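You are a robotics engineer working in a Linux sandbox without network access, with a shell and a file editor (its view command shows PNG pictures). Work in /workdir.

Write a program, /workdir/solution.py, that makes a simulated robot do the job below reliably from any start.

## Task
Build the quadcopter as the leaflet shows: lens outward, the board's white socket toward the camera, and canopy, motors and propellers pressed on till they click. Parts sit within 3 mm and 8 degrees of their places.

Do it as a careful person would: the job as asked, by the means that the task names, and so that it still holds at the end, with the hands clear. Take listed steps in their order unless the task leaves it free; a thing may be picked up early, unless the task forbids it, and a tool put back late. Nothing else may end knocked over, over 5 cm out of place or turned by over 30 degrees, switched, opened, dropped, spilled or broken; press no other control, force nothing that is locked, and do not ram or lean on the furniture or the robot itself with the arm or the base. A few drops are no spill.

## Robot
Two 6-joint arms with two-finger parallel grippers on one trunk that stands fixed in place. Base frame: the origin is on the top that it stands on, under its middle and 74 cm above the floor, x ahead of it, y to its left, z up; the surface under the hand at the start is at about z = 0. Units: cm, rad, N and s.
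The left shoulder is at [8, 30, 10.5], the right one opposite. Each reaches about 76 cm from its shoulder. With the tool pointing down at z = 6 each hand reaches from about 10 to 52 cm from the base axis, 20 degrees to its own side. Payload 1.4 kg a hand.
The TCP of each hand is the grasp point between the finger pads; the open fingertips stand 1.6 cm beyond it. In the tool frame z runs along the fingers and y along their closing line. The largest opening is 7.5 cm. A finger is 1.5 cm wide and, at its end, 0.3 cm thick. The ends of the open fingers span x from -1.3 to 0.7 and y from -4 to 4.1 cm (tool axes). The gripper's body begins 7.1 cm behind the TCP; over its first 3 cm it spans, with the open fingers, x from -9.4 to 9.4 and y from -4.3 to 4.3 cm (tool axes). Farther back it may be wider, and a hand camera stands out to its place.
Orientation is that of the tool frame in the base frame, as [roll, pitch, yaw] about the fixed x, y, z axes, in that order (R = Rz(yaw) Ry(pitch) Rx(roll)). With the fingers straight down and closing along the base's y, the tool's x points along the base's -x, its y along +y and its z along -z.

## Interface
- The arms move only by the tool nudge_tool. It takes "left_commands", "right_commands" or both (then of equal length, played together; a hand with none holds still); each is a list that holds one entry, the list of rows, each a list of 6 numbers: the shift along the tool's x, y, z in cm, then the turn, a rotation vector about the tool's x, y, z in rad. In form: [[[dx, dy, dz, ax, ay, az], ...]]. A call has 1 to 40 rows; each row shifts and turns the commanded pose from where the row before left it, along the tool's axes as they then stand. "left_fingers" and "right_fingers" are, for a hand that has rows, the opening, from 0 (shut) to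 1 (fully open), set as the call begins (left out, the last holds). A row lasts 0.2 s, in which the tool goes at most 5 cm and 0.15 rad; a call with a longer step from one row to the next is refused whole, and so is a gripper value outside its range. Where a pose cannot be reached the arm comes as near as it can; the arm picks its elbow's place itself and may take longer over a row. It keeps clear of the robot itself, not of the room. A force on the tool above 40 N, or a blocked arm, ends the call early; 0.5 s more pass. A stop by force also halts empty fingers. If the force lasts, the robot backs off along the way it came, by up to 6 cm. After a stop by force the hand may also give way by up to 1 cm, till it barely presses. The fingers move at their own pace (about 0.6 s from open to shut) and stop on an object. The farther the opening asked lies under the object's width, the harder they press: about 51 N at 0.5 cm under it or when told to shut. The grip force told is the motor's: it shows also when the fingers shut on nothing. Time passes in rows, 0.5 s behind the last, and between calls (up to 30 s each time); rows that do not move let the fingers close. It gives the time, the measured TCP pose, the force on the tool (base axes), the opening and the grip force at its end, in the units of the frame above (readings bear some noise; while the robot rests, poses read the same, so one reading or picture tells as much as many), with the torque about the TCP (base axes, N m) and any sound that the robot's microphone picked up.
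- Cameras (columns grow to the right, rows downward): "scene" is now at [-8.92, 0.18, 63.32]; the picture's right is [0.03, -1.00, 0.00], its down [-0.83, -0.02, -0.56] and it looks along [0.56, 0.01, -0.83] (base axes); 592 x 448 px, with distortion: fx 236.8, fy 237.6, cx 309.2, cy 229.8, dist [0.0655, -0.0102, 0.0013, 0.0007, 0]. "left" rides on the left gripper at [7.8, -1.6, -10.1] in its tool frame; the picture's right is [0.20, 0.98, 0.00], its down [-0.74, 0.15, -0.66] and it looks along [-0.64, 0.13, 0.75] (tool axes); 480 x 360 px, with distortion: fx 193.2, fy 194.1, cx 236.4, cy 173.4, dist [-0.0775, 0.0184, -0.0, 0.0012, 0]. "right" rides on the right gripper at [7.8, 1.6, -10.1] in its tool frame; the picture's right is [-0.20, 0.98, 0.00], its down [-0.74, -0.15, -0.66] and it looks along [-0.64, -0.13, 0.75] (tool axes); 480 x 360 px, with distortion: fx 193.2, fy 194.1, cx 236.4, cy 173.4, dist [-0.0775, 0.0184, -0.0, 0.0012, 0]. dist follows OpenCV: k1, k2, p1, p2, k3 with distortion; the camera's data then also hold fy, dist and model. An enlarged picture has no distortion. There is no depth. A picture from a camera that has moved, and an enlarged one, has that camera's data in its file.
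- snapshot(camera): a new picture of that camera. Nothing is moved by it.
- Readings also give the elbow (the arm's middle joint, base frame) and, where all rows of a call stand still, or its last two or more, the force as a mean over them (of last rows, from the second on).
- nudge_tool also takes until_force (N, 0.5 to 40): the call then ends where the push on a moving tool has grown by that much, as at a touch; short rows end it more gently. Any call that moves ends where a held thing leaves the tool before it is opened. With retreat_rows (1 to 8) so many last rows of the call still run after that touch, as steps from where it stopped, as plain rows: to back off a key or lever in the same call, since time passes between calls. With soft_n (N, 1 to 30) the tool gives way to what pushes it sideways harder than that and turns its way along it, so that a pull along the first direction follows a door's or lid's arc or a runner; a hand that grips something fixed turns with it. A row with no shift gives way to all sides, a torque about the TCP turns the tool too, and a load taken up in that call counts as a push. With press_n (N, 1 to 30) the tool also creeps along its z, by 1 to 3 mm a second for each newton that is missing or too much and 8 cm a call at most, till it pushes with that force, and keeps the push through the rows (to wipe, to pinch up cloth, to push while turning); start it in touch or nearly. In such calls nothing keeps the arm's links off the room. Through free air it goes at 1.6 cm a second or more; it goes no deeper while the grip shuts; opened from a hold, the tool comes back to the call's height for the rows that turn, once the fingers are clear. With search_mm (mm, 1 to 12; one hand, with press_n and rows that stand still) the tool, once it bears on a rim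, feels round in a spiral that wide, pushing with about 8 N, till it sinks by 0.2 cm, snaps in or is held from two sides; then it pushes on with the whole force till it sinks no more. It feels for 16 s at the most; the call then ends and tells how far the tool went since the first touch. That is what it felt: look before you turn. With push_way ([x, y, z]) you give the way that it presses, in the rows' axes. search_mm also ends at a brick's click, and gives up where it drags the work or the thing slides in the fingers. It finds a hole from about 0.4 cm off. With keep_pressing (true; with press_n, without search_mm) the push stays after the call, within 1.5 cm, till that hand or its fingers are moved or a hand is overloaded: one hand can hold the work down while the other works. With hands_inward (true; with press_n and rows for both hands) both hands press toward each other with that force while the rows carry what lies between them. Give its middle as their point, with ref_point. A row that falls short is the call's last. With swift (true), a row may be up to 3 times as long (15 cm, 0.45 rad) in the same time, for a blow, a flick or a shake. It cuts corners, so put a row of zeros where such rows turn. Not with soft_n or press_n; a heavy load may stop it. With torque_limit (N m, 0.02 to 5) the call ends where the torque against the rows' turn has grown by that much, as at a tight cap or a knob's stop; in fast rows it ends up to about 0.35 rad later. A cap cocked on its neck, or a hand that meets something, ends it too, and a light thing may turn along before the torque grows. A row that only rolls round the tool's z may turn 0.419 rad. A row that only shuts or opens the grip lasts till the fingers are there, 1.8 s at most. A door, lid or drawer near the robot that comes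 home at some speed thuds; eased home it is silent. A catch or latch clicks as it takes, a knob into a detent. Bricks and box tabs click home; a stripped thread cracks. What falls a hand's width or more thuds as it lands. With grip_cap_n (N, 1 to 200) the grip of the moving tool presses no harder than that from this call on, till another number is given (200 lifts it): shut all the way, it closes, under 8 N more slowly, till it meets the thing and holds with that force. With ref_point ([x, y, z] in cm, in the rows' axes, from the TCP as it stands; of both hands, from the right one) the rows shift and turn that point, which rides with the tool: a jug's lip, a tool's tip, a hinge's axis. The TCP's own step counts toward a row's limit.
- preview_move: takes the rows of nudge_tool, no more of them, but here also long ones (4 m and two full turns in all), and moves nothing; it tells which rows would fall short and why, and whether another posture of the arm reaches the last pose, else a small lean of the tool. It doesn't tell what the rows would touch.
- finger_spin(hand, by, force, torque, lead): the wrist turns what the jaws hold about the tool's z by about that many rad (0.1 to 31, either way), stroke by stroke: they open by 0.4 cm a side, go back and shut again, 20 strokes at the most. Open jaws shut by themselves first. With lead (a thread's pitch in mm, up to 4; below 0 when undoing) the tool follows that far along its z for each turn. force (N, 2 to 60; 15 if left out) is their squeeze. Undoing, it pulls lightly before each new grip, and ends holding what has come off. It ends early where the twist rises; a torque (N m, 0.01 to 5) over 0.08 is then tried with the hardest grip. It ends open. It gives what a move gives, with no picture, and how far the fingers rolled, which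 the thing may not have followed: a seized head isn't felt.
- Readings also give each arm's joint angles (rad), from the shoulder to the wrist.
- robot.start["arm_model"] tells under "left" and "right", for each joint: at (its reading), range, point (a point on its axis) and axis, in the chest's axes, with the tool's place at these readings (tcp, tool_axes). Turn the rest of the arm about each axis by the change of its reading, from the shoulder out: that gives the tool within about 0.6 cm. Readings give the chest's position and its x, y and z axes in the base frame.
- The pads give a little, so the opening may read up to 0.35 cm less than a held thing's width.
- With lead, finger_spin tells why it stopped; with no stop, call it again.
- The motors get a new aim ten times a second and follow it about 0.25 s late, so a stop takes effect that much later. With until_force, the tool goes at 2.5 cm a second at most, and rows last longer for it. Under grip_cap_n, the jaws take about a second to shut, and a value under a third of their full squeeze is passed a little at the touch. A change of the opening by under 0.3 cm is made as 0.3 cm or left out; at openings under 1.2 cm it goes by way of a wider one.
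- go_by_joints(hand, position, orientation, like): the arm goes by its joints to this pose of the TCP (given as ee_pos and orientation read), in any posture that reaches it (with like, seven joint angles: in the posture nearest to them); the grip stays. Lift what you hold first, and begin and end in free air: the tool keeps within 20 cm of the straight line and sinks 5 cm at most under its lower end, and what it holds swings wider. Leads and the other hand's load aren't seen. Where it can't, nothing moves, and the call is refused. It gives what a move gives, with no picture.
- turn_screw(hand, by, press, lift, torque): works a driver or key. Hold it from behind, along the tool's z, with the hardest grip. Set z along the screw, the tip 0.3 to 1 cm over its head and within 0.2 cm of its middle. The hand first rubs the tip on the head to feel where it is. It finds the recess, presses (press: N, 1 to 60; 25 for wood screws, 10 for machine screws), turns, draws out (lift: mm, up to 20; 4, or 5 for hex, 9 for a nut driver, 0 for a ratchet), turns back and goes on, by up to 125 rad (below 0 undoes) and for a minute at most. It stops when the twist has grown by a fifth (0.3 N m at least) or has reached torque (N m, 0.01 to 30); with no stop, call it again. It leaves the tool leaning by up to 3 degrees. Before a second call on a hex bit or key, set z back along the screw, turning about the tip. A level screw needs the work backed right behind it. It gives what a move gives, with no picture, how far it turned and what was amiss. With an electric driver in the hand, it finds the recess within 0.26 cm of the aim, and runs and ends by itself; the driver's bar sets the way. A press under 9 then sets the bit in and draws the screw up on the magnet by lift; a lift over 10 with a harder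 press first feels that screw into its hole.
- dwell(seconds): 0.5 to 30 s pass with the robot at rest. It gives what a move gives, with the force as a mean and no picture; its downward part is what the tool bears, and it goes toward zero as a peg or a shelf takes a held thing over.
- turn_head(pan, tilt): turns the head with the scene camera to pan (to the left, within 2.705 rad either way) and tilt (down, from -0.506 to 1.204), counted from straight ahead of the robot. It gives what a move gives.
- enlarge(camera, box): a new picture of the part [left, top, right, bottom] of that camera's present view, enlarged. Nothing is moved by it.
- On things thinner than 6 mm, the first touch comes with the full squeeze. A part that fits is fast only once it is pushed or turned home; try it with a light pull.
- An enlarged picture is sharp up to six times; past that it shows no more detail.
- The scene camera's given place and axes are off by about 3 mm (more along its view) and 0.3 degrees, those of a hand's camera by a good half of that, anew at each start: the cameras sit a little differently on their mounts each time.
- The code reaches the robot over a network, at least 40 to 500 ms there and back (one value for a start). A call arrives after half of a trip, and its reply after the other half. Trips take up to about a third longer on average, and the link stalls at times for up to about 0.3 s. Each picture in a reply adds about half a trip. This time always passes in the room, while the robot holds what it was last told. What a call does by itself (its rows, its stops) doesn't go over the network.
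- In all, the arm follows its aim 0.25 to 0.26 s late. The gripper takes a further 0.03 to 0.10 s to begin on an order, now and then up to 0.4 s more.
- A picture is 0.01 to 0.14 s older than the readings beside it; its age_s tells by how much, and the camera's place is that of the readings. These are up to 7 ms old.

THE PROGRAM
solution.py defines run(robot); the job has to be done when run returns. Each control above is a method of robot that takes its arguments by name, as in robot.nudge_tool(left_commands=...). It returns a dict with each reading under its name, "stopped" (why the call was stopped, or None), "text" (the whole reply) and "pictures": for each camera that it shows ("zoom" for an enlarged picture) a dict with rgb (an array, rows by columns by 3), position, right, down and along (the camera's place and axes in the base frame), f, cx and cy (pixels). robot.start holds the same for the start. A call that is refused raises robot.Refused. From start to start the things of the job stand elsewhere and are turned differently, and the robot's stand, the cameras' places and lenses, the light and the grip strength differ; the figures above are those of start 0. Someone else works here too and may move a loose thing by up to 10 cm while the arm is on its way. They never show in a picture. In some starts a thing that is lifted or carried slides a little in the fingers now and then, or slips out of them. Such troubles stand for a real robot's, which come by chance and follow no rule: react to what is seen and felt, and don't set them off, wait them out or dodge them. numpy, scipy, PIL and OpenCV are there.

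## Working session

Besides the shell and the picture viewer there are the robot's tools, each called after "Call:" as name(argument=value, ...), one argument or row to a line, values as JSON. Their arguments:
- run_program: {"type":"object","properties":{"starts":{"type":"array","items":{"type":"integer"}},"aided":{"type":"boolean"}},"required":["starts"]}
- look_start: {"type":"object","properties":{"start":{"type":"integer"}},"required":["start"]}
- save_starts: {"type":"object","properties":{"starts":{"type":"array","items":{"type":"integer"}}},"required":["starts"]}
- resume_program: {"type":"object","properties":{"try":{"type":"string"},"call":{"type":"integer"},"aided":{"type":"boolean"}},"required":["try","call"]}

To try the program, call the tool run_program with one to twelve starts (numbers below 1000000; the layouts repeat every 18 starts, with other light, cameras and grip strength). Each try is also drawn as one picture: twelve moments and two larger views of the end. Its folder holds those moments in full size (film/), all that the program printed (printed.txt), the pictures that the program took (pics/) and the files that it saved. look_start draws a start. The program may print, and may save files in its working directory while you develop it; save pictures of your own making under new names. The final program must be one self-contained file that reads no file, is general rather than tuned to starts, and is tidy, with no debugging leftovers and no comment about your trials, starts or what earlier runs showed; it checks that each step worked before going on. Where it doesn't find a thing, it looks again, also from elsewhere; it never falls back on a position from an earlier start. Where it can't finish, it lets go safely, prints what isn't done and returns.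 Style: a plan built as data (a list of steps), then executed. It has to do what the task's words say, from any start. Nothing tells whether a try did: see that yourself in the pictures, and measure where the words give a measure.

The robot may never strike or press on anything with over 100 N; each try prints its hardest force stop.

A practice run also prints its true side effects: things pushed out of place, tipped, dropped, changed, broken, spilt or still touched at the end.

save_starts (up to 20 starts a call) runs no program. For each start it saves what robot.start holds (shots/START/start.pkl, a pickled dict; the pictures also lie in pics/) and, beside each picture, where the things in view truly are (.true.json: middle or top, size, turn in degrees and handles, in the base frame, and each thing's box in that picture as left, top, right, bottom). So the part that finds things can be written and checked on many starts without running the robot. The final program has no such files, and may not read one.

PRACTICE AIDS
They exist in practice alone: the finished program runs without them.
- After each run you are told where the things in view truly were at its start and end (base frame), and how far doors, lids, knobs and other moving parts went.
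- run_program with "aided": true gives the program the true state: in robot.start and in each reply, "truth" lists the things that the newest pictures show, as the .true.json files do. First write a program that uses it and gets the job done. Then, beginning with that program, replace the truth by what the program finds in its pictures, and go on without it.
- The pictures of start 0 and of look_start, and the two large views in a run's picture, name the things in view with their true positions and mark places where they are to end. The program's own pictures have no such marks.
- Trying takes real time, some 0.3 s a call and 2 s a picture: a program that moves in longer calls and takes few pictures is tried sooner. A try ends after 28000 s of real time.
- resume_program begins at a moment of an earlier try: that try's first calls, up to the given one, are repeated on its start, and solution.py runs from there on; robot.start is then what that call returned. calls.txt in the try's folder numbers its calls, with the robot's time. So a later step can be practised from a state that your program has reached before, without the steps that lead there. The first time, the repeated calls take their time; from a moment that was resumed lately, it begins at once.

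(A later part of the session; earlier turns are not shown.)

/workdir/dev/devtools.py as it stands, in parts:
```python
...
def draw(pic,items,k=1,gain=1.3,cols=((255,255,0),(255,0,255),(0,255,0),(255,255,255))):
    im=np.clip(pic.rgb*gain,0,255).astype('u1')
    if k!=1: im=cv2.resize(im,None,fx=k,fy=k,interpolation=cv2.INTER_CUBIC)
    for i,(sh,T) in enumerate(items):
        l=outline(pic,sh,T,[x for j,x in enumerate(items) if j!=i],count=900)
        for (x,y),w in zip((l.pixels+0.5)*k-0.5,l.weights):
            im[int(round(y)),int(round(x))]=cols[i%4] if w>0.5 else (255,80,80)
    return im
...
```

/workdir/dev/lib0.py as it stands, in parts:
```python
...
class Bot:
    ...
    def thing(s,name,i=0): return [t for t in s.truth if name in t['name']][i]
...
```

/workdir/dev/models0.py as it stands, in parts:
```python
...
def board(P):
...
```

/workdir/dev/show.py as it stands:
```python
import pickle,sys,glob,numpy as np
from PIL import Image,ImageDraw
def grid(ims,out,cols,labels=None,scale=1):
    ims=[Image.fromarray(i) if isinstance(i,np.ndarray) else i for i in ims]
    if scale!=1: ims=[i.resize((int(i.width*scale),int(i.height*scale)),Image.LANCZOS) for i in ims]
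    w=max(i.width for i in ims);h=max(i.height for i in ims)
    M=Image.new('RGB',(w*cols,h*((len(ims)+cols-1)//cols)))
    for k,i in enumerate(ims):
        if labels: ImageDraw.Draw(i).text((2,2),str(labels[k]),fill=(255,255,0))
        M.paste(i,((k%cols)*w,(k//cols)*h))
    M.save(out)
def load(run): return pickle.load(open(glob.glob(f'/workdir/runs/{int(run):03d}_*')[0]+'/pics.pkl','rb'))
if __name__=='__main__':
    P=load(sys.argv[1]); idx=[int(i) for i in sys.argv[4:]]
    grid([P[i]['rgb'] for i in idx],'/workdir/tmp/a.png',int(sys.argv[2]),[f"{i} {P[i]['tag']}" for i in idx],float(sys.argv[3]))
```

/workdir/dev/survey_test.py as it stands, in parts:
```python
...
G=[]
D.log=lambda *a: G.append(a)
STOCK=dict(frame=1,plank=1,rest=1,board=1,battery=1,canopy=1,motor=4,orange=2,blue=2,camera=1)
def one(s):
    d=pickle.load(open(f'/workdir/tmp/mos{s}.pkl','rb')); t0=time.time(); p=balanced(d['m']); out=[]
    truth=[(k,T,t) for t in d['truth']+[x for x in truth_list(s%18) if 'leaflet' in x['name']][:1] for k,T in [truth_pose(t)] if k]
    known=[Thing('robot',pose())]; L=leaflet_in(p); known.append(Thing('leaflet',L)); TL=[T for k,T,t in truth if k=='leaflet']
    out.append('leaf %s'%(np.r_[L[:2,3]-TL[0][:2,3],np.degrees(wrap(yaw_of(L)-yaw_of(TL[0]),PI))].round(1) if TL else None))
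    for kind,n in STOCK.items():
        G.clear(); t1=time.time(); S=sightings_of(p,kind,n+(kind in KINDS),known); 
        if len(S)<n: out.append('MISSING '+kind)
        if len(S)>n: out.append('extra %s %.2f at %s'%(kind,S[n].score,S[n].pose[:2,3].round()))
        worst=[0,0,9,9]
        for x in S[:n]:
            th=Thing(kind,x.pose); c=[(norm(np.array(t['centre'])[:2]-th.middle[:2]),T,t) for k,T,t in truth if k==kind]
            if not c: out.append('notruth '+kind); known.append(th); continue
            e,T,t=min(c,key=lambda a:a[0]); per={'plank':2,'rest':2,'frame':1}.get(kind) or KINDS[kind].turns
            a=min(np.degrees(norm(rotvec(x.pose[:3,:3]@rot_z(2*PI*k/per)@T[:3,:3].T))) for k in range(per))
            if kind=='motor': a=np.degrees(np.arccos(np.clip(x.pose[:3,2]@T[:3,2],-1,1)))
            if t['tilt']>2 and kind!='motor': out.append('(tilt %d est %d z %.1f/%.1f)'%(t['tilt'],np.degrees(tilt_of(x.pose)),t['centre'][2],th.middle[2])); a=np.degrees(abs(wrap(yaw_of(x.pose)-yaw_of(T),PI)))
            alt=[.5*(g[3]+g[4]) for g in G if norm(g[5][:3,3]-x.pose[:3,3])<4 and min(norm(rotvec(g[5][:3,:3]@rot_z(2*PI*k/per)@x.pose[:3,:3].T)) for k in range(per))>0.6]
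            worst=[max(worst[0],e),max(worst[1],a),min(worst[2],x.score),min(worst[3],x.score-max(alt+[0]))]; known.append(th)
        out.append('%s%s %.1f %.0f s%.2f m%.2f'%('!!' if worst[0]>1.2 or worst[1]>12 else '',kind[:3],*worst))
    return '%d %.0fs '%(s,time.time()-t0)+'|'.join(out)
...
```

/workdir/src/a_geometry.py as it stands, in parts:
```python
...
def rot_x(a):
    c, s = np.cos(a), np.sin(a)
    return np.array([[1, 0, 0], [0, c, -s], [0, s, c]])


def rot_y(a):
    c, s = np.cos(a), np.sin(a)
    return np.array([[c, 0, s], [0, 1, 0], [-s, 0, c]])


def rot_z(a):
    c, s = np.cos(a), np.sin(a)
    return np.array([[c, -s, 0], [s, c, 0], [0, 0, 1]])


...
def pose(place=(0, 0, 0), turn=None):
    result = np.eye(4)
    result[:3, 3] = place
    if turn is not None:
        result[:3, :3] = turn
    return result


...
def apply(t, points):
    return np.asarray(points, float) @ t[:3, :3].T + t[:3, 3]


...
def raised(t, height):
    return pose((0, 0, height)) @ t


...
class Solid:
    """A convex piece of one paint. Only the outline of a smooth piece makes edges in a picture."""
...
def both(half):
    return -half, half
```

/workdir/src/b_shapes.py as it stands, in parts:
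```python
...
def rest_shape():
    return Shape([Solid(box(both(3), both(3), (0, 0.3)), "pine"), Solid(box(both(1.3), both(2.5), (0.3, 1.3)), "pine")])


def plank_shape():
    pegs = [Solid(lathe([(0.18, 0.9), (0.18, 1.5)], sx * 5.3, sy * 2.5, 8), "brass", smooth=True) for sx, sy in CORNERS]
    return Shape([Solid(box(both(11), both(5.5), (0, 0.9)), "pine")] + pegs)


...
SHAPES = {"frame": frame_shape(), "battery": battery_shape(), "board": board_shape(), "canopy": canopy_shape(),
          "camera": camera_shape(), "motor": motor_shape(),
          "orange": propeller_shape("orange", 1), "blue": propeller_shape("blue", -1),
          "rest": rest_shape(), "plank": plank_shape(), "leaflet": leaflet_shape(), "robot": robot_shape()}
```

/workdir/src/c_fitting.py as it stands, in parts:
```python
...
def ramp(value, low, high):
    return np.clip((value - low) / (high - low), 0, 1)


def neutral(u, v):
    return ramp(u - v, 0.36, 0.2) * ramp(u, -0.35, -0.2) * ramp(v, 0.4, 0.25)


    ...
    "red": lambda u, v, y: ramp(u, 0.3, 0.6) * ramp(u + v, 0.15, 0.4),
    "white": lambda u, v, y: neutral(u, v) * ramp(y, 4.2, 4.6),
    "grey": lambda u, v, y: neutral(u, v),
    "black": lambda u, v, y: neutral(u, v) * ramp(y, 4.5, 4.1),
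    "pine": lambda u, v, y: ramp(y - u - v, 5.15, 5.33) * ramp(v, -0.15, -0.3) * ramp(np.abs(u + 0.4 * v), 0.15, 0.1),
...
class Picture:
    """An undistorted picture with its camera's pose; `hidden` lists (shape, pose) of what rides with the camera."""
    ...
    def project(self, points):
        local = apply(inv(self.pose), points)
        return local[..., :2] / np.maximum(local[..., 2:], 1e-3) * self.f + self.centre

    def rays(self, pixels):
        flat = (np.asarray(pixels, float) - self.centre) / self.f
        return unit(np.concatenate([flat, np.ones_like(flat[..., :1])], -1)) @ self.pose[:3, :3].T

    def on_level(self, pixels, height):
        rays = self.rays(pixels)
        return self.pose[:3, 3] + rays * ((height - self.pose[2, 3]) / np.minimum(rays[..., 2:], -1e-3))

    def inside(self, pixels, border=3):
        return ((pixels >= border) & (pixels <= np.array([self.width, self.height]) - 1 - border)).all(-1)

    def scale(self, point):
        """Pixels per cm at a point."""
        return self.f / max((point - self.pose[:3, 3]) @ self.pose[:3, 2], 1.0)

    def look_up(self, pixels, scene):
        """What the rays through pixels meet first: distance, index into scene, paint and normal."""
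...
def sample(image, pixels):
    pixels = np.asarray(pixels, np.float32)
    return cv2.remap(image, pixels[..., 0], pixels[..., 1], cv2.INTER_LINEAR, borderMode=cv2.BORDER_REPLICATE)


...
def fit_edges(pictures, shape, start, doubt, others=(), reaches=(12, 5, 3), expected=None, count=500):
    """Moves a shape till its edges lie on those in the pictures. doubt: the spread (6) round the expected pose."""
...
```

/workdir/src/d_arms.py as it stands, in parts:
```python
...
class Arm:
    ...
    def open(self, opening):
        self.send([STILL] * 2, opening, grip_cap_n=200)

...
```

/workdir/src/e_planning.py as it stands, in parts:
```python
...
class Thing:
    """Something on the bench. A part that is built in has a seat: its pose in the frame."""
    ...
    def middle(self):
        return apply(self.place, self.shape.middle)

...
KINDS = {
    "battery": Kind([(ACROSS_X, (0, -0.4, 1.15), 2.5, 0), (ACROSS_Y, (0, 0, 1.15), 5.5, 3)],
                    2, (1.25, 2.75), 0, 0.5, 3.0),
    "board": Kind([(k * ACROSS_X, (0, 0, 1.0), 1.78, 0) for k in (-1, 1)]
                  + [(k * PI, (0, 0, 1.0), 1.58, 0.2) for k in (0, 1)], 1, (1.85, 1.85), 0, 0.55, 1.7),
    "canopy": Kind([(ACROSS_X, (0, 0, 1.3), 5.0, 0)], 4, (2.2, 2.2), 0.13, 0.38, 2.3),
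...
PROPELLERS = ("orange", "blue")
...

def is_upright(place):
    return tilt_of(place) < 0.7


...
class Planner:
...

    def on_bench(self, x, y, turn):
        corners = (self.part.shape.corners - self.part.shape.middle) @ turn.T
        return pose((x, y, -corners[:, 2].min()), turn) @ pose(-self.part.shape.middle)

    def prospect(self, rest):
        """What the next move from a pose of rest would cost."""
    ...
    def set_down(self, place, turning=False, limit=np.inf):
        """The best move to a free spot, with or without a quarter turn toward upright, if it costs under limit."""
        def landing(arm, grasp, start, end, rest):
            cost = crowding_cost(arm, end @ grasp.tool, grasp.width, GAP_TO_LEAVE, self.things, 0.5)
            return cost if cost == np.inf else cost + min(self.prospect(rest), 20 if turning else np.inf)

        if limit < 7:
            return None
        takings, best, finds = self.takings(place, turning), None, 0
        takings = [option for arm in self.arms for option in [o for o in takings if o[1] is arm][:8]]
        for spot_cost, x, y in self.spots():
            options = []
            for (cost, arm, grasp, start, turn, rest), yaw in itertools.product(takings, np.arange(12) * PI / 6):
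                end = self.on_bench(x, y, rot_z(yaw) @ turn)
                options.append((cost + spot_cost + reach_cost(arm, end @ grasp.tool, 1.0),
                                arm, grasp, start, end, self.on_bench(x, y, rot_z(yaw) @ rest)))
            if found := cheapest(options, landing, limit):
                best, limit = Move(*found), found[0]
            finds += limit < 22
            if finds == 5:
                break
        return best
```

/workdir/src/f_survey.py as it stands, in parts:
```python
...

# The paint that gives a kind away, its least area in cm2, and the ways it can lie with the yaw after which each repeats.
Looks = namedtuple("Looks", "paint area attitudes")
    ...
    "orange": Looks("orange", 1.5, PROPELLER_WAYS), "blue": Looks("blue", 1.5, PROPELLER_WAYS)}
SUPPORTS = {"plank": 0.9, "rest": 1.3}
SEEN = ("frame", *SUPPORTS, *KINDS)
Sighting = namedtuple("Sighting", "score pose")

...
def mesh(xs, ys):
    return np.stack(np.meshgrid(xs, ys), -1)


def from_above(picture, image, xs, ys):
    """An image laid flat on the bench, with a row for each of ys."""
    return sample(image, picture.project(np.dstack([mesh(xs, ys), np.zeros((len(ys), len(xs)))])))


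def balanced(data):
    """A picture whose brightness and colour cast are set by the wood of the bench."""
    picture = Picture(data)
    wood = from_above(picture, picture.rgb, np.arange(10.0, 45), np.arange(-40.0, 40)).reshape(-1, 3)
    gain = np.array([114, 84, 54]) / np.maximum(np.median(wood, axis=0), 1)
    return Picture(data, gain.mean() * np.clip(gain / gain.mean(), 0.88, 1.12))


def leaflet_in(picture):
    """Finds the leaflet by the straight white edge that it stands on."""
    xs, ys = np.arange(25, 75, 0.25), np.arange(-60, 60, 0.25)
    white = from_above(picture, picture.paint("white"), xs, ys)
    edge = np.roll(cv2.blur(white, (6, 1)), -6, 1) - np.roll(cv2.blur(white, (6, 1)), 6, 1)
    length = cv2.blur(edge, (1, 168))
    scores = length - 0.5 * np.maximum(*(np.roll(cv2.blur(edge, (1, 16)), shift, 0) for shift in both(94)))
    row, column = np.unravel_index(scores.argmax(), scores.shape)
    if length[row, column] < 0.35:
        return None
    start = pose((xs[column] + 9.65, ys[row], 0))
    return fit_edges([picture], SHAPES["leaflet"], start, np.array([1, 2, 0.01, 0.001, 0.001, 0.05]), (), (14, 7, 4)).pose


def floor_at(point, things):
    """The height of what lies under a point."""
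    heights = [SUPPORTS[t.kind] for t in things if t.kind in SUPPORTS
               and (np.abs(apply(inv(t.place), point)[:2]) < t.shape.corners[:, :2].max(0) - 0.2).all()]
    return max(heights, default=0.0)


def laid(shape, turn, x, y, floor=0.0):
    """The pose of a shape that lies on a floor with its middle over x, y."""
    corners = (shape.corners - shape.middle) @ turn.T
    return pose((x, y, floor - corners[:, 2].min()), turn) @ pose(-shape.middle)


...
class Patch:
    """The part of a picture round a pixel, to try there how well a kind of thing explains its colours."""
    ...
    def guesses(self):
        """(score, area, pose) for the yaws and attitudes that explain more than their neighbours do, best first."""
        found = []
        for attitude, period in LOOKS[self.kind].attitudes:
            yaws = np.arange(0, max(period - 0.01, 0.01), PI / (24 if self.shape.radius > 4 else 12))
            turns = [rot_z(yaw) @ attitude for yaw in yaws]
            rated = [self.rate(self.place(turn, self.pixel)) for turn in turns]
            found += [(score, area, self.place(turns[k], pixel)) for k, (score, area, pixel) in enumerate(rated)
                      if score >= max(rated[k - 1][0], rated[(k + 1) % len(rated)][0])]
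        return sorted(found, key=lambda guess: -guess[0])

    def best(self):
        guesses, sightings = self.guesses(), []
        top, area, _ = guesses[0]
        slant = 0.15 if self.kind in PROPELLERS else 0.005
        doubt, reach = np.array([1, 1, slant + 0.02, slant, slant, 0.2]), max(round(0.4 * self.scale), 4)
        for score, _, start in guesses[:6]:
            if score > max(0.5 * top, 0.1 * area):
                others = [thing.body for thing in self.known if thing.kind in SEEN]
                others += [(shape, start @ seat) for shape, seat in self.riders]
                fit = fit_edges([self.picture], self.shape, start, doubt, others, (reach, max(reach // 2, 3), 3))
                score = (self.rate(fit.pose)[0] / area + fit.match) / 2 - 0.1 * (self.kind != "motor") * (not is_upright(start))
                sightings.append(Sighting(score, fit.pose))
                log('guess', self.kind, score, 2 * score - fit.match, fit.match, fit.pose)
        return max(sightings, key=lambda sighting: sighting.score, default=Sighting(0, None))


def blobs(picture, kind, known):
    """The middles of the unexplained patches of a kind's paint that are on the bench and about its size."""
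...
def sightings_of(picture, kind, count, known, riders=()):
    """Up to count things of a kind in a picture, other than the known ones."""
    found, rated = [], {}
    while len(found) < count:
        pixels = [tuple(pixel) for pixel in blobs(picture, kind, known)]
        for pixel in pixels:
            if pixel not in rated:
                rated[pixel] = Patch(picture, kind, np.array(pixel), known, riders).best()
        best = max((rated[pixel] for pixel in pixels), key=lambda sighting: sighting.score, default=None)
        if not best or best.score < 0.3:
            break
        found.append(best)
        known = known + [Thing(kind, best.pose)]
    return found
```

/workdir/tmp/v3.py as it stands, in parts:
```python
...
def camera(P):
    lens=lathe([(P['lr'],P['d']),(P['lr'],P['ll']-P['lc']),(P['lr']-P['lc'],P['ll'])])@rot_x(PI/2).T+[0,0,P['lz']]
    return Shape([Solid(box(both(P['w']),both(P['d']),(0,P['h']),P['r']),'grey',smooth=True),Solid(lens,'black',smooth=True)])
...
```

View /workdir/tmp/a.png

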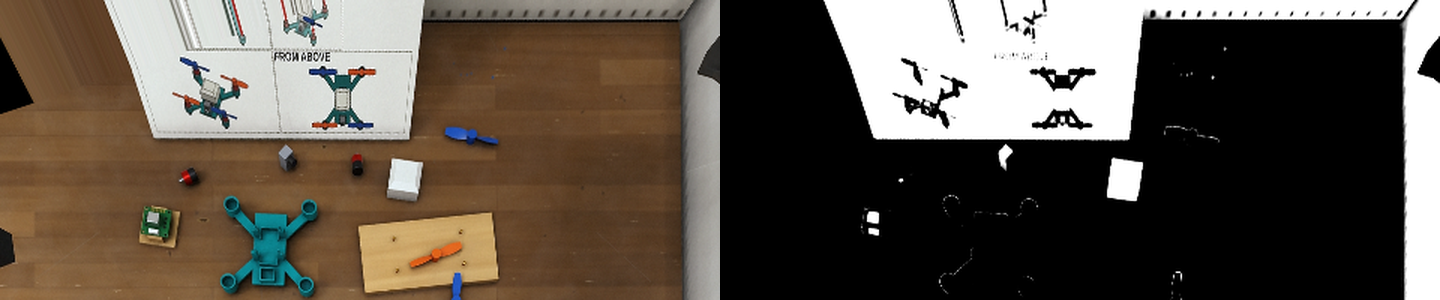

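```bash
cd /workdir && python3 - <<'EOF'
def sub(path,a,b,n=1):
    s=open(path).read(); assert a in s,(path,a); open(path,'w').write(s.replace(a,b,n))
sub('src/c_fitting.py','''def neutral(u, v):
    return ramp(u - v, 0.36, 0.2) * ramp(u, -0.35, -0.2) * ramp(v, 0.4, 0.25)''','''def neutral(u, v, y):
    return ramp(u - v - 0.15 * ramp(y, 4.1, 3.7), 0.36, 0.2) * ramp(u, -0.35, -0.2) * ramp(v, 0.4, 0.25)''')
sub('src/c_fitting.py','neutral(u, v) * ramp(y, 4.2','neutral(u, v, y) * ramp(y, 4.2')
sub('src/c_fitting.py','lambda u, v, y: neutral(u, v),','neutral,')
sub('src/c_fitting.py','neutral(u, v) * ramp(y, 4.5','neutral(u, v, y) * ramp(y, 4.5')
s=open('src/f_survey.py').read()
a=s.index('# The paint that gives'); b=s.index('SUPPORTS =')
s=s[:a]+'''# paint gives a kind away, on an area in cm2 at least; a sighting of it needs a least score;
# ways: the attitudes in which it can lie, each with the yaw after which it looks the same again.
Looks = namedtuple("Looks", "paint area least ways")
FLAT, ON_SIDE, ON_END, OVER = np.eye(3), rot_y(PI / 2), rot_x(PI / 2), rot_x(PI)
PROPELLER_WAYS = [(FLAT, PI), (ON_END, 2 * PI), (OVER, PI)]
LOOKS = {
    "frame": Looks("teal", 12, 0.45, [(FLAT, 2 * PI)]),
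    "plank": Looks("pine", 40, 0.45, [(FLAT, PI)]),
    "rest": Looks("pine", 0, 0.25, [(FLAT, PI)]),
    "battery": Looks("yellow", 2, 0.4, [(FLAT, PI), (ON_SIDE, PI), (ON_END, PI)]),
    "board": Looks("green", 2, 0.35, [(FLAT, 2 * PI)]),
    "canopy": Looks("white", 5, 0.65, [(FLAT, PI / 2), (ON_END, 2 * PI), (OVER, PI / 2)]),
    "camera": Looks("grey", 1.5, 0.55, [(turn, 2 * PI) for turn in (FLAT, ON_SIDE, ON_SIDE.T, ON_END.T, OVER)]),
    "motor": Looks("red", 0.5, 0.38, [(FLAT, 0), (ON_SIDE, 2 * PI)]),
    "orange": Looks("orange", 1.5, 0.45, PROPELLER_WAYS), "blue": Looks("blue", 1.5, 0.45, PROPELLER_WAYS)}
'''+s[b:]
open('src/f_survey.py','w').write(s)
sub('src/f_survey.py','.attitudes:','.ways:')
sub('src/f_survey.py','best.score < 0.3','best.score < LOOKS[kind].least')
sub('src/f_survey.py','blobs(picture, kind, known)]','blobs(picture, "board" if kind == "rest" else kind, known)]')
sub('src/f_survey.py','max(round(0.4 * self.scale), 4)','round((0.3 + 0.05 * self.shape.radius) * self.scale) + 1')
sub('src/f_survey.py','''    row, column = np.unravel_index(scores.argmax(), scores.shape)
    if length''','''    row, column = np.unravel_index((scores - 0.02 * xs).argmax(), scores.shape)
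    if length''')
sub('src/f_survey.py','Finds the leaflet by the straight white edge that it stands on.','Finds the leaflet by the straight white edge that it stands on, which is nearer than that of the wall.')
EOF
OMP_NUM_THREADS=1 OPENBLAS_NUM_THREADS=1 python3 dev/survey_test.py | python3 -c "
import sys,re
for l in sys.stdin:
    p=l.strip().split('|'); print(p[0],'|'.join(x for x in p[1:] if x[:3] in('res','mot','ext','MIS','pla') or x[:2]=='!!'))"
```

```text
18 9s leaf [0.2 0.4 0.3] pla 0.4 0 s0.69 m0.69|MISSING rest|res 0.0 0 s9.00 m9.00|mot 0.4 2 s0.58 m0.58|!!ora 0.5 16 s0.85 m0.16
19 8s leaf [-0.2 -0.4  0.3] pla 0.4 3 s0.80 m0.80|MISSING rest|res 0.0 0 s9.00 m9.00|!!mot 1.2 3 s0.52 m0.52
20 10s leaf [ 0.4 -0.2 -0.7] pla 0.3 3 s0.75 m0.75|MISSING rest|res 0.0 0 s9.00 m9.00|mot 0.2 1 s0.60 m0.60
21 8s leaf [ 0.2 -0.2  0.4] pla 0.2 3 s0.81 m0.81|MISSING rest|res 0.0 0 s9.00 m9.00|mot 0.4 3 s0.57 m0.57multiprocessing.pool.RemoteTraceback: 
"""
Traceback (most recent call last):
  File "/workdir/dev/survey_test.py", line 12, in one
    out.append('leaf %s'%(np.r_[L[:2,3]-TL[0][:2,3],np.degrees(wrap(yaw_of(L)-yaw_of(TL[0]),PI))].round(1) if TL else None))
                                ~^^^^^^
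TypeError: 'NoneType' object is not subscriptable
"""

The above exception was the direct cause of the following exception:

Traceback (most recent call last):
  File "/workdir/dev/survey_test.py", line 31, in <module>
    for r in Pool(2).imap(one,list(map(int,sys.argv[1:])) or range(18,36)): print(r,flush=True)
             ~~~~~~~~~~~~^^^^^^^^^^^^^^^^^^^^^^^^^^^^^^^^^^^^^^^^^^^^^^^^^
TypeError: 'NoneType' object is not subscriptable
```

```bash
cd /workdir && python3 - <<'EOF'
def sub(path,a,b,n=1):
    s=open(path).read(); assert a in s,(path,a); open(path,'w').write(s.replace(a,b,n))
sub('src/f_survey.py','''    scores = length - 0.5 * np.maximum(*(np.roll(cv2.blur(edge, (1, 16)), shift, 0) for shift in both(94)))
    row, column = np.unravel_index((scores - 0.02 * xs).argmax(), scores.shape)
''','''    beyond = sum(np.roll(cv2.blur(np.abs(edge), (1, 16)), shift, 0) for shift in both(94))
    scores = np.where(length > 0.35, length - 0.1 * beyond - 0.02 * xs, -9)
    row, column = np.unravel_index(scores.argmax(), scores.shape)
''')
EOF
cat > tmp/s6.py <<'EOF'
import sys; sys.path.insert(0,'/workdir/dev')
import devtools as D
from devtools import *
D.log=lambda *a: print(*[x[:3,3].round(1) if isinstance(x,np.ndarray) else round(float(x),2) if not isinstance(x,str) else x for x in a])
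ims=[]
for s in (19,21):
    d=pickle.load(open(f'tmp/mos{s}.pkl','rb')); p=balanced(d['m']); known=[Thing('robot',pose())]
    pl=sightings_of(p,'plank',1,known)[0].pose; it=[(SHAPES['plank'],pl)]
    px=blobs(p,'board',known)[0]; P=Patch(p,'rest',px,[]); g=P.guesses(); print([x[:2] for x in g]); P.best(); it.append((SHAPES['rest'],g[0][2]))
    im=draw(p,it,gain=1.1)
    for (sh,T),r in zip(it,(160,70)):
        x,y=p.project(T[:3,3]).astype(int); ims.append(cv2.resize(im[y-r:y+r,x-r:x+r],(400,400),interpolation=cv2.INTER_CUBIC))
grid(ims,'tmp/a.png',4)
EOF
python3 tmp/s6.py
```

```text
guess plank 0.8 0.85 0.74 [ 34.7 -14.9  -0. ]
guess plank 0.12 0.15 0.08 [15.8 53.8  0. ]
guess plank 0.09 0.14 0.04 [14.8 46.5  0. ]
[(np.float32(-172.1011), np.float32(1176.7383)), (np.float32(-203.1011), np.float32(1207.7383)), (np.float32(-550.2106), np.float32(1235.2804))]
guess plank 0.81 0.81 0.81 [41.8 -9.5 -0. ]
[(np.float32(-789.9259), np.float32(1128.6494)), (np.float32(-798.21747), np.float32(1165.2869)), (np.float32(-904.70013), np.float32(1092.334)), (np.float32(-973.14886), np.float32(1112.8544))]
```

View /workdir/tmp/a.png

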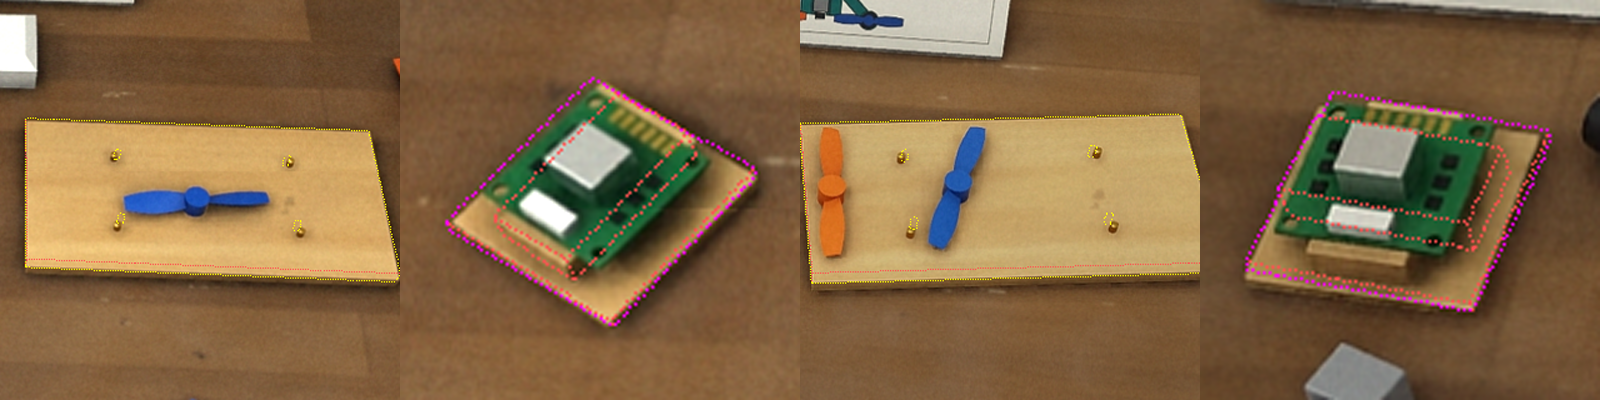

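```bash
cd /workdir && python3 - <<'EOF'
def sub(path,a,b,n=1):
    s=open(path).read(); assert a in s,(path,a); open(path,'w').write(s.replace(a,b,n))
sub('src/b_shapes.py','sx * 5.3, sy * 2.5','sx * 5.2, sy * 2.8')
sub('src/b_shapes.py','(0, 0.3)), "pine"), Solid(box(both(1.3), both(2.5), (0.3, 1.3)), "pine")])','(0, 0.3)), "wood"), Solid(box(both(1.3), both(2.5), (0.3, 1.3)), "wood")])')
s=open('src/f_survey.py').read()
a=s.index('def floor_at'); 
head=s[:a].replace('    "rest": Looks("pine", 0, 0.25, [(FLAT, PI)]),\n','').replace('''SUPPORTS = {"plank": 0.9, "rest": 1.3}
SEEN = ("frame", *SUPPORTS, *KINDS)
''','''SEEN = ("frame", "plank", "rest", *KINDS)
''')
head=head.replace('''    picture = Picture(data)
    wood = from_above(picture, picture.rgb, np.arange(10.0, 45), np.arange(-40.0, 40)).reshape(-1, 3)
    gain = np.array([114, 84, 54]) / np.maximum(np.median(wood, axis=0), 1)
    return Picture(data, gain.mean() * np.clip(gain / gain.mean(), 0.88, 1.12))
''','''    picture = Picture(data)
    pixels = picture.project(np.dstack([mesh(np.arange(10.0, 45), np.arange(-40.0, 40)), np.zeros((80, 35))]))
    wood = sample(picture.rgb, pixels)[picture.inside(pixels)]
    gain = np.array([114, 84, 54]) / np.maximum(np.median(wood, axis=0), 1) if len(wood) > 50 else np.ones(3)
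    return Picture(data, gain.mean() * np.clip(gain / gain.mean(), 0.88, 1.12))
''')
head=head.replace('''def from_above(picture, image, xs, ys):
    """An image laid flat on the bench, with a row for each of ys."""
    return sample(image, picture.project(np.dstack([mesh(xs, ys), np.zeros((len(ys), len(xs)))])))
''','''def bench_pixels(picture, xs, ys):
    return picture.project(np.dstack([mesh(xs, ys), np.zeros((len(ys), len(xs)))]))
''').replace('picture.project(np.dstack([mesh(np.arange(10.0, 45), np.arange(-40.0, 40)), np.zeros((80, 35))]))','bench_pixels(picture, np.arange(10.0, 45), np.arange(-40.0, 40))').replace('from_above(picture, picture.paint("white"), xs, ys)','sample(picture.paint("white"), bench_pixels(picture, xs, ys))')
s=head+'''def rest_under(picture, board):
    """The rest that a board lies on, if the picture shows one; the board was taken to lie on the bench."""
    x, y, height = picture.on_level(picture.project(board[:3, 3]), 1.3)
    start = pose((x, y, 0), board[:3, :3])
    fit = fit_edges([picture], SHAPES["rest"], start, np.array([0.3, 0.3, 0.01, 0.001, 0.001, 0.05]),
                    [(SHAPES["board"], raised(start, height))], (5, 3))
    log('rest', fit.match)
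    return fit.pose if fit.match > 0.3 else None


def uncovered(picture, things):
    """Where a picture shows something other than these things and what rides with its camera."""
    masks = {}
    for kind, (shape, place) in [(t.kind, t.body) for t in things] + [("hand", body) for body in picture.hidden]:
        for solid in shape.solids * (kind not in ("fence", "rest")):
            corners = apply(place, solid.corners)
            if apply(inv(picture.pose), corners)[:, 2].min() > 1:
                paint = solid.paint if kind in SEEN else None
                if paint not in masks:
                    masks[paint] = np.zeros(picture.rgb.shape[:2], np.uint8)
                cv2.fillConvexPoly(masks[paint], cv2.convexHull(picture.project(corners).round().astype(np.int32)), 1)
    free = picture.rgb.max(-1) > 0
    for paint, mask in masks.items():
        if paint is None or paint in PAINTS and paint != "pine":
            free &= ~((cv2.dilate(mask, np.ones((5, 5), np.uint8)) > 0) & (paint is None or picture.paint(paint) > 0.2))
    return np.uint8(free)


class Patch:
    """The part of a picture round a pixel, to try there how well a kind of thing explains its colours."""

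    def __init__(self, picture, kind, pixel, known, riders=()):
        self.picture, self.kind, self.shape, self.riders = picture, kind, SHAPES[kind], riders
        self.others = [thing.body for thing in known if thing.kind in SEEN]
        self.pixel, self.floor = pixel, 0.0
        if kind in KINDS:
            depth = picture.look_up(pixel[None], self.others)[0][0]
            self.floor = (picture.pose[2, 3] + depth * picture.rays(pixel)[2]) if depth < np.inf else 0.0
        self.scale = picture.scale(picture.on_level(pixel, self.floor + self.shape.middle[2]))
        self.pitch = max(self.shape.radius * self.scale / 36, 1.0)
        self.play, rim, size = (int(length * self.scale / self.pitch) + 1
                                for length in (0.35 * self.shape.radius + 0.8, 0.4, 1.25 * self.shape.radius))
        self.brush = np.ones((2 * rim + 1, 2 * rim + 1), np.uint8)
        half = size + rim + self.play
        self.grid = pixel + self.pitch * mesh(*[np.arange(-half, half + 1)] * 2)
        self.free = np.float32(sample(uncovered(picture, known), self.grid) * picture.inside(self.grid))
        self.maps = {}

    def paint(self, name):
        if name not in self.maps:
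            self.maps[name] = sample(self.picture.paint(name), self.grid)
        return self.maps[name]

    def place(self, turn, pixel):
        level = laid(self.shape, turn, 0, 0)
        x, y, _ = self.picture.on_level(pixel, apply(level, self.shape.middle)[2] + self.floor)
        return pose((x, y, self.floor)) @ level

    def rate(self, place):
        """The area that a pose explains, less what speaks against it, at the best shift; its own area; that shift."""
        window = self.grid[self.play:-self.play, self.play:-self.play]
        offset = self.picture.project(apply(place, self.shape.middle)) - self.pixel
        bodies = [(self.shape, place)] + [(shape, place @ seat) for shape, seat in self.riders]
        paints = self.picture.look_up(window.reshape(-1, 2) + offset, bodies)[2].reshape(window.shape[:2])
        covered = np.float32(paints != "")
        ring = cv2.dilate(covered, self.brush) - covered
        scores = -cv2.matchTemplate(self.paint(LOOKS[self.kind].paint) * self.free, ring, cv2.TM_CCORR)
        for name in PAINTS.keys() & set(paints[covered > 0].tolist()):
            scores += cv2.matchTemplate((2 * self.paint(name) - 1) * self.free, np.float32(paints == name), cv2.TM_CCORR)
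        row, column = np.unravel_index(scores.argmax(), scores.shape)
        shown = (covered * self.free[row:row + len(covered), column:column + len(covered)]).sum()
        shift = self.pitch * (np.array([column, row]) - self.play)
        return scores.max(), max(shown, 0.4 * covered.sum(), 1), self.pixel + shift

    def guesses(self):
        """(score, area, pose) for the yaws and attitudes that explain more than their neighbours do, best first."""
        found = []
        for attitude, period in LOOKS[self.kind].ways:
            yaws = np.arange(0, max(period - 0.01, 0.01), PI / (24 if self.shape.radius > 4 else 12))
            turns = [rot_z(yaw) @ attitude for yaw in yaws]
            rated = [self.rate(self.place(turn, self.pixel)) for turn in turns]
            found += [(score, area, self.place(turns[k], pixel)) for k, (score, area, pixel) in enumerate(rated)
                      if score >= max(rated[k - 1][0], rated[(k + 1) % len(rated)][0])]
        return sorted(found, key=lambda guess: -guess[0])

    def best(self, rise=0.02):
        """The pose that fits colours and edges best. rise: how unsure the height of the bench is in this picture."""
        guesses, sightings = self.guesses(), []
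        top, area, _ = guesses[0]
        slant = 0.15 if self.kind in PROPELLERS or self.floor > 1.4 else 0.05 * rise
        doubt = np.array([1, 1, rise + 2 * slant, slant, slant, 0.2])
        reach = round((0.3 + 0.05 * self.shape.radius) * self.scale) + 1
        for score, _, start in guesses[:6]:
            if score > max(0.5 * top, 0.1 * area):
                others = self.others + [(shape, start @ seat) for shape, seat in self.riders]
                fit = fit_edges([self.picture], self.shape, start, doubt, others, (reach, max(reach // 2, 3), 3))
                unusual = self.kind != "motor" and not is_upright(start)
                sightings.append(Sighting((self.rate(fit.pose)[0] / area + fit.match) / 2 - 0.1 * unusual, fit.pose))
                log('guess', self.kind, sightings[-1].score, 2 * sightings[-1].score - fit.match, fit.match, fit.pose)
        return max(sightings, key=lambda sighting: sighting.score, default=Sighting(0, None))


def blobs(picture, kind, known):
    """The middles of the unexplained patches of a kind's paint that are on the bench and about its size."""
    looks, shape = LOOKS[kind], SHAPES[kind]
    mask = (picture.paint(looks.paint, 1.5) > 0.6) * uncovered(picture, known)
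    _, _, stats, pixels = cv2.connectedComponentsWithStats(mask)
    points = picture.on_level(pixels[1:], shape.middle[2])
    return [tuple(pixel) for count, pixel, point in zip(stats[1:, cv2.CC_STAT_AREA], pixels[1:], points)
            if looks.area < count / picture.scale(point) ** 2 < 12 * shape.radius ** 2
            and -8 < point[0] < 66 and abs(point[1]) < 58]


def sightings_of(picture, kind, count, known, riders=(), rise=0.02):
    """Up to count things of a kind in a picture, other than the known ones."""
    found, rated = [], {}
    while len(found) < count:
        pixels = blobs(picture, kind, known)
        for pixel in set(pixels) - rated.keys():
            rated[pixel] = Patch(picture, kind, np.array(pixel), known, riders).best(rise)
        best = max((rated[pixel] for pixel in pixels), key=lambda sighting: sighting.score, default=Sighting(0, None))
        if best.score < LOOKS[kind].least:
            break
        found.append(best)
        known = known + [Thing(kind, best.pose)]
    return found
'''
open('src/f_survey.py','w').write(s)
sub('src/e_planning.py','''    def on_bench(self, x, y, turn):
        corners = (self.part.shape.corners - self.part.shape.middle) @ turn.T
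        return pose((x, y, -corners[:, 2].min()), turn) @ pose(-self.part.shape.middle)

''','')
sub('src/e_planning.py','end = self.on_bench(x, y, rot_z(yaw) @ turn)','end = laid(self.part.shape, rot_z(yaw) @ turn, x, y)')
sub('src/e_planning.py','self.on_bench(x, y, rot_z(yaw) @ rest)','laid(self.part.shape, rot_z(yaw) @ rest, x, y)')
sub('src/e_planning.py','''def is_upright(place):''','''def laid(shape, turn, x, y):
    """The pose of a shape that lies on the bench with its middle over x, y."""
    corners = (shape.corners - shape.middle) @ turn.T
    return pose((x, y, -corners[:, 2].min()), turn) @ pose(-shape.middle)


def is_upright(place):''')
sub('dev/survey_test.py',"plank=1,rest=1,board=1","plank=1,board=1")
sub('dev/survey_test.py',"""    for kind,n in STOCK.items():
""","""    for kind,n in STOCK.items():
        if kind=='board':
            r=rest_under(p,sightings_of(p,'board',1,known)[0].pose); out.append('res m%.2f'%G[-1][1]); known+=[Thing('rest',r)]*(r is not None)
""")
EOF
cat > dev/st.sh <<'EOF'
OMP_NUM_THREADS=1 OPENBLAS_NUM_THREADS=1 python3 dev/survey_test.py $2 | python3 -c "
import sys,re
for l in sys.stdin:
    p=l.strip().split('|'); print(p[0],'|'.join(x for x in p[1:] if x[:3] in 'ext MIS $1'.split() or x[:2]=='!!'))"
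EOF
bash dev/st.sh "res boa (ti"
```

```text
18 10s leaf [0.2 0.4 0.3] res m0.75|boa 0.4 0 s0.59 m0.11|!!ora 0.5 16 s0.85 m0.17
19 10s leaf [-0.2 -0.4  0.3] res m0.70|boa 0.8 0 s0.54 m0.08|!!mot 1.2 3 s0.53 m0.53
20 12s leaf [ 0.4 -0.2 -0.7] res m0.70|boa 0.2 0 s0.56 m0.11|(tilt 4 est 3 z 1.5/1.3)
21 10s leaf [ 0.2 -0.2  0.4] res m0.69|boa 0.4 1 s0.59 m0.12
22 12s leaf [ 1.   0.3 -0. ] res m0.82|boa 0.5 0 s0.54 m0.11|(tilt 90 est 87 z 0.8/0.6)
23 13s leaf [ 0.8 -0.4  0.2] res m0.72|boa 0.5 0 s0.57 m0.13
24 12s leaf [ 0.5 -0.6  0.5] res m0.65|boa 0.5 0 s0.58 m0.12
25 12s leaf [ 0.9 -0.2 -0.2] res m0.61|boa 0.5 0 s0.54 m0.11
26 11s leaf [ 0.2  0.3 -0. ] res m0.72|boa 0.4 0 s0.56 m0.11
27 10s leaf [ 1.1  0.1 -0.1] res m0.81|boa 0.7 0 s0.63 m0.13
28 13s leaf [-0.   0.5 -0.1] !!pla 1.2 0 s0.67 m0.67|res m0.80|boa 0.8 0 s0.65 m0.15
29 10s leaf [ 0.7  0.3 -0.3] res m0.79|boa 0.5 0 s0.55 m0.10
30 12s leaf [ 0.6  0.1 -0.2] res m0.84|boa 0.2 0 s0.53 m0.10
31 9s leaf [ 0.   0.4 -0.3] res m0.80|boa 0.8 0 s0.53 m0.10|(tilt 7 est 7 z 0.6/0.5)
32 16s leaf [-0.4  0.2 -0.2] res m0.71|boa 0.7 0 s0.66 m0.13
33 11s leaf [ 0.8  0.4 -0.1] res m0.65|boa 0.5 0 s0.53 m0.08|(tilt 6 est 5 z 0.6/0.4)
34 10s leaf [0.8 0.  0.2] res m0.69|boa 0.2 0 s0.59 m0.11
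35 11s leaf [ 0.8 -0.6 -0.2] res m0.63|boa 0.6 0 s0.62 m0.13|(tilt 18 est 18 z 1.3/0.9)
```

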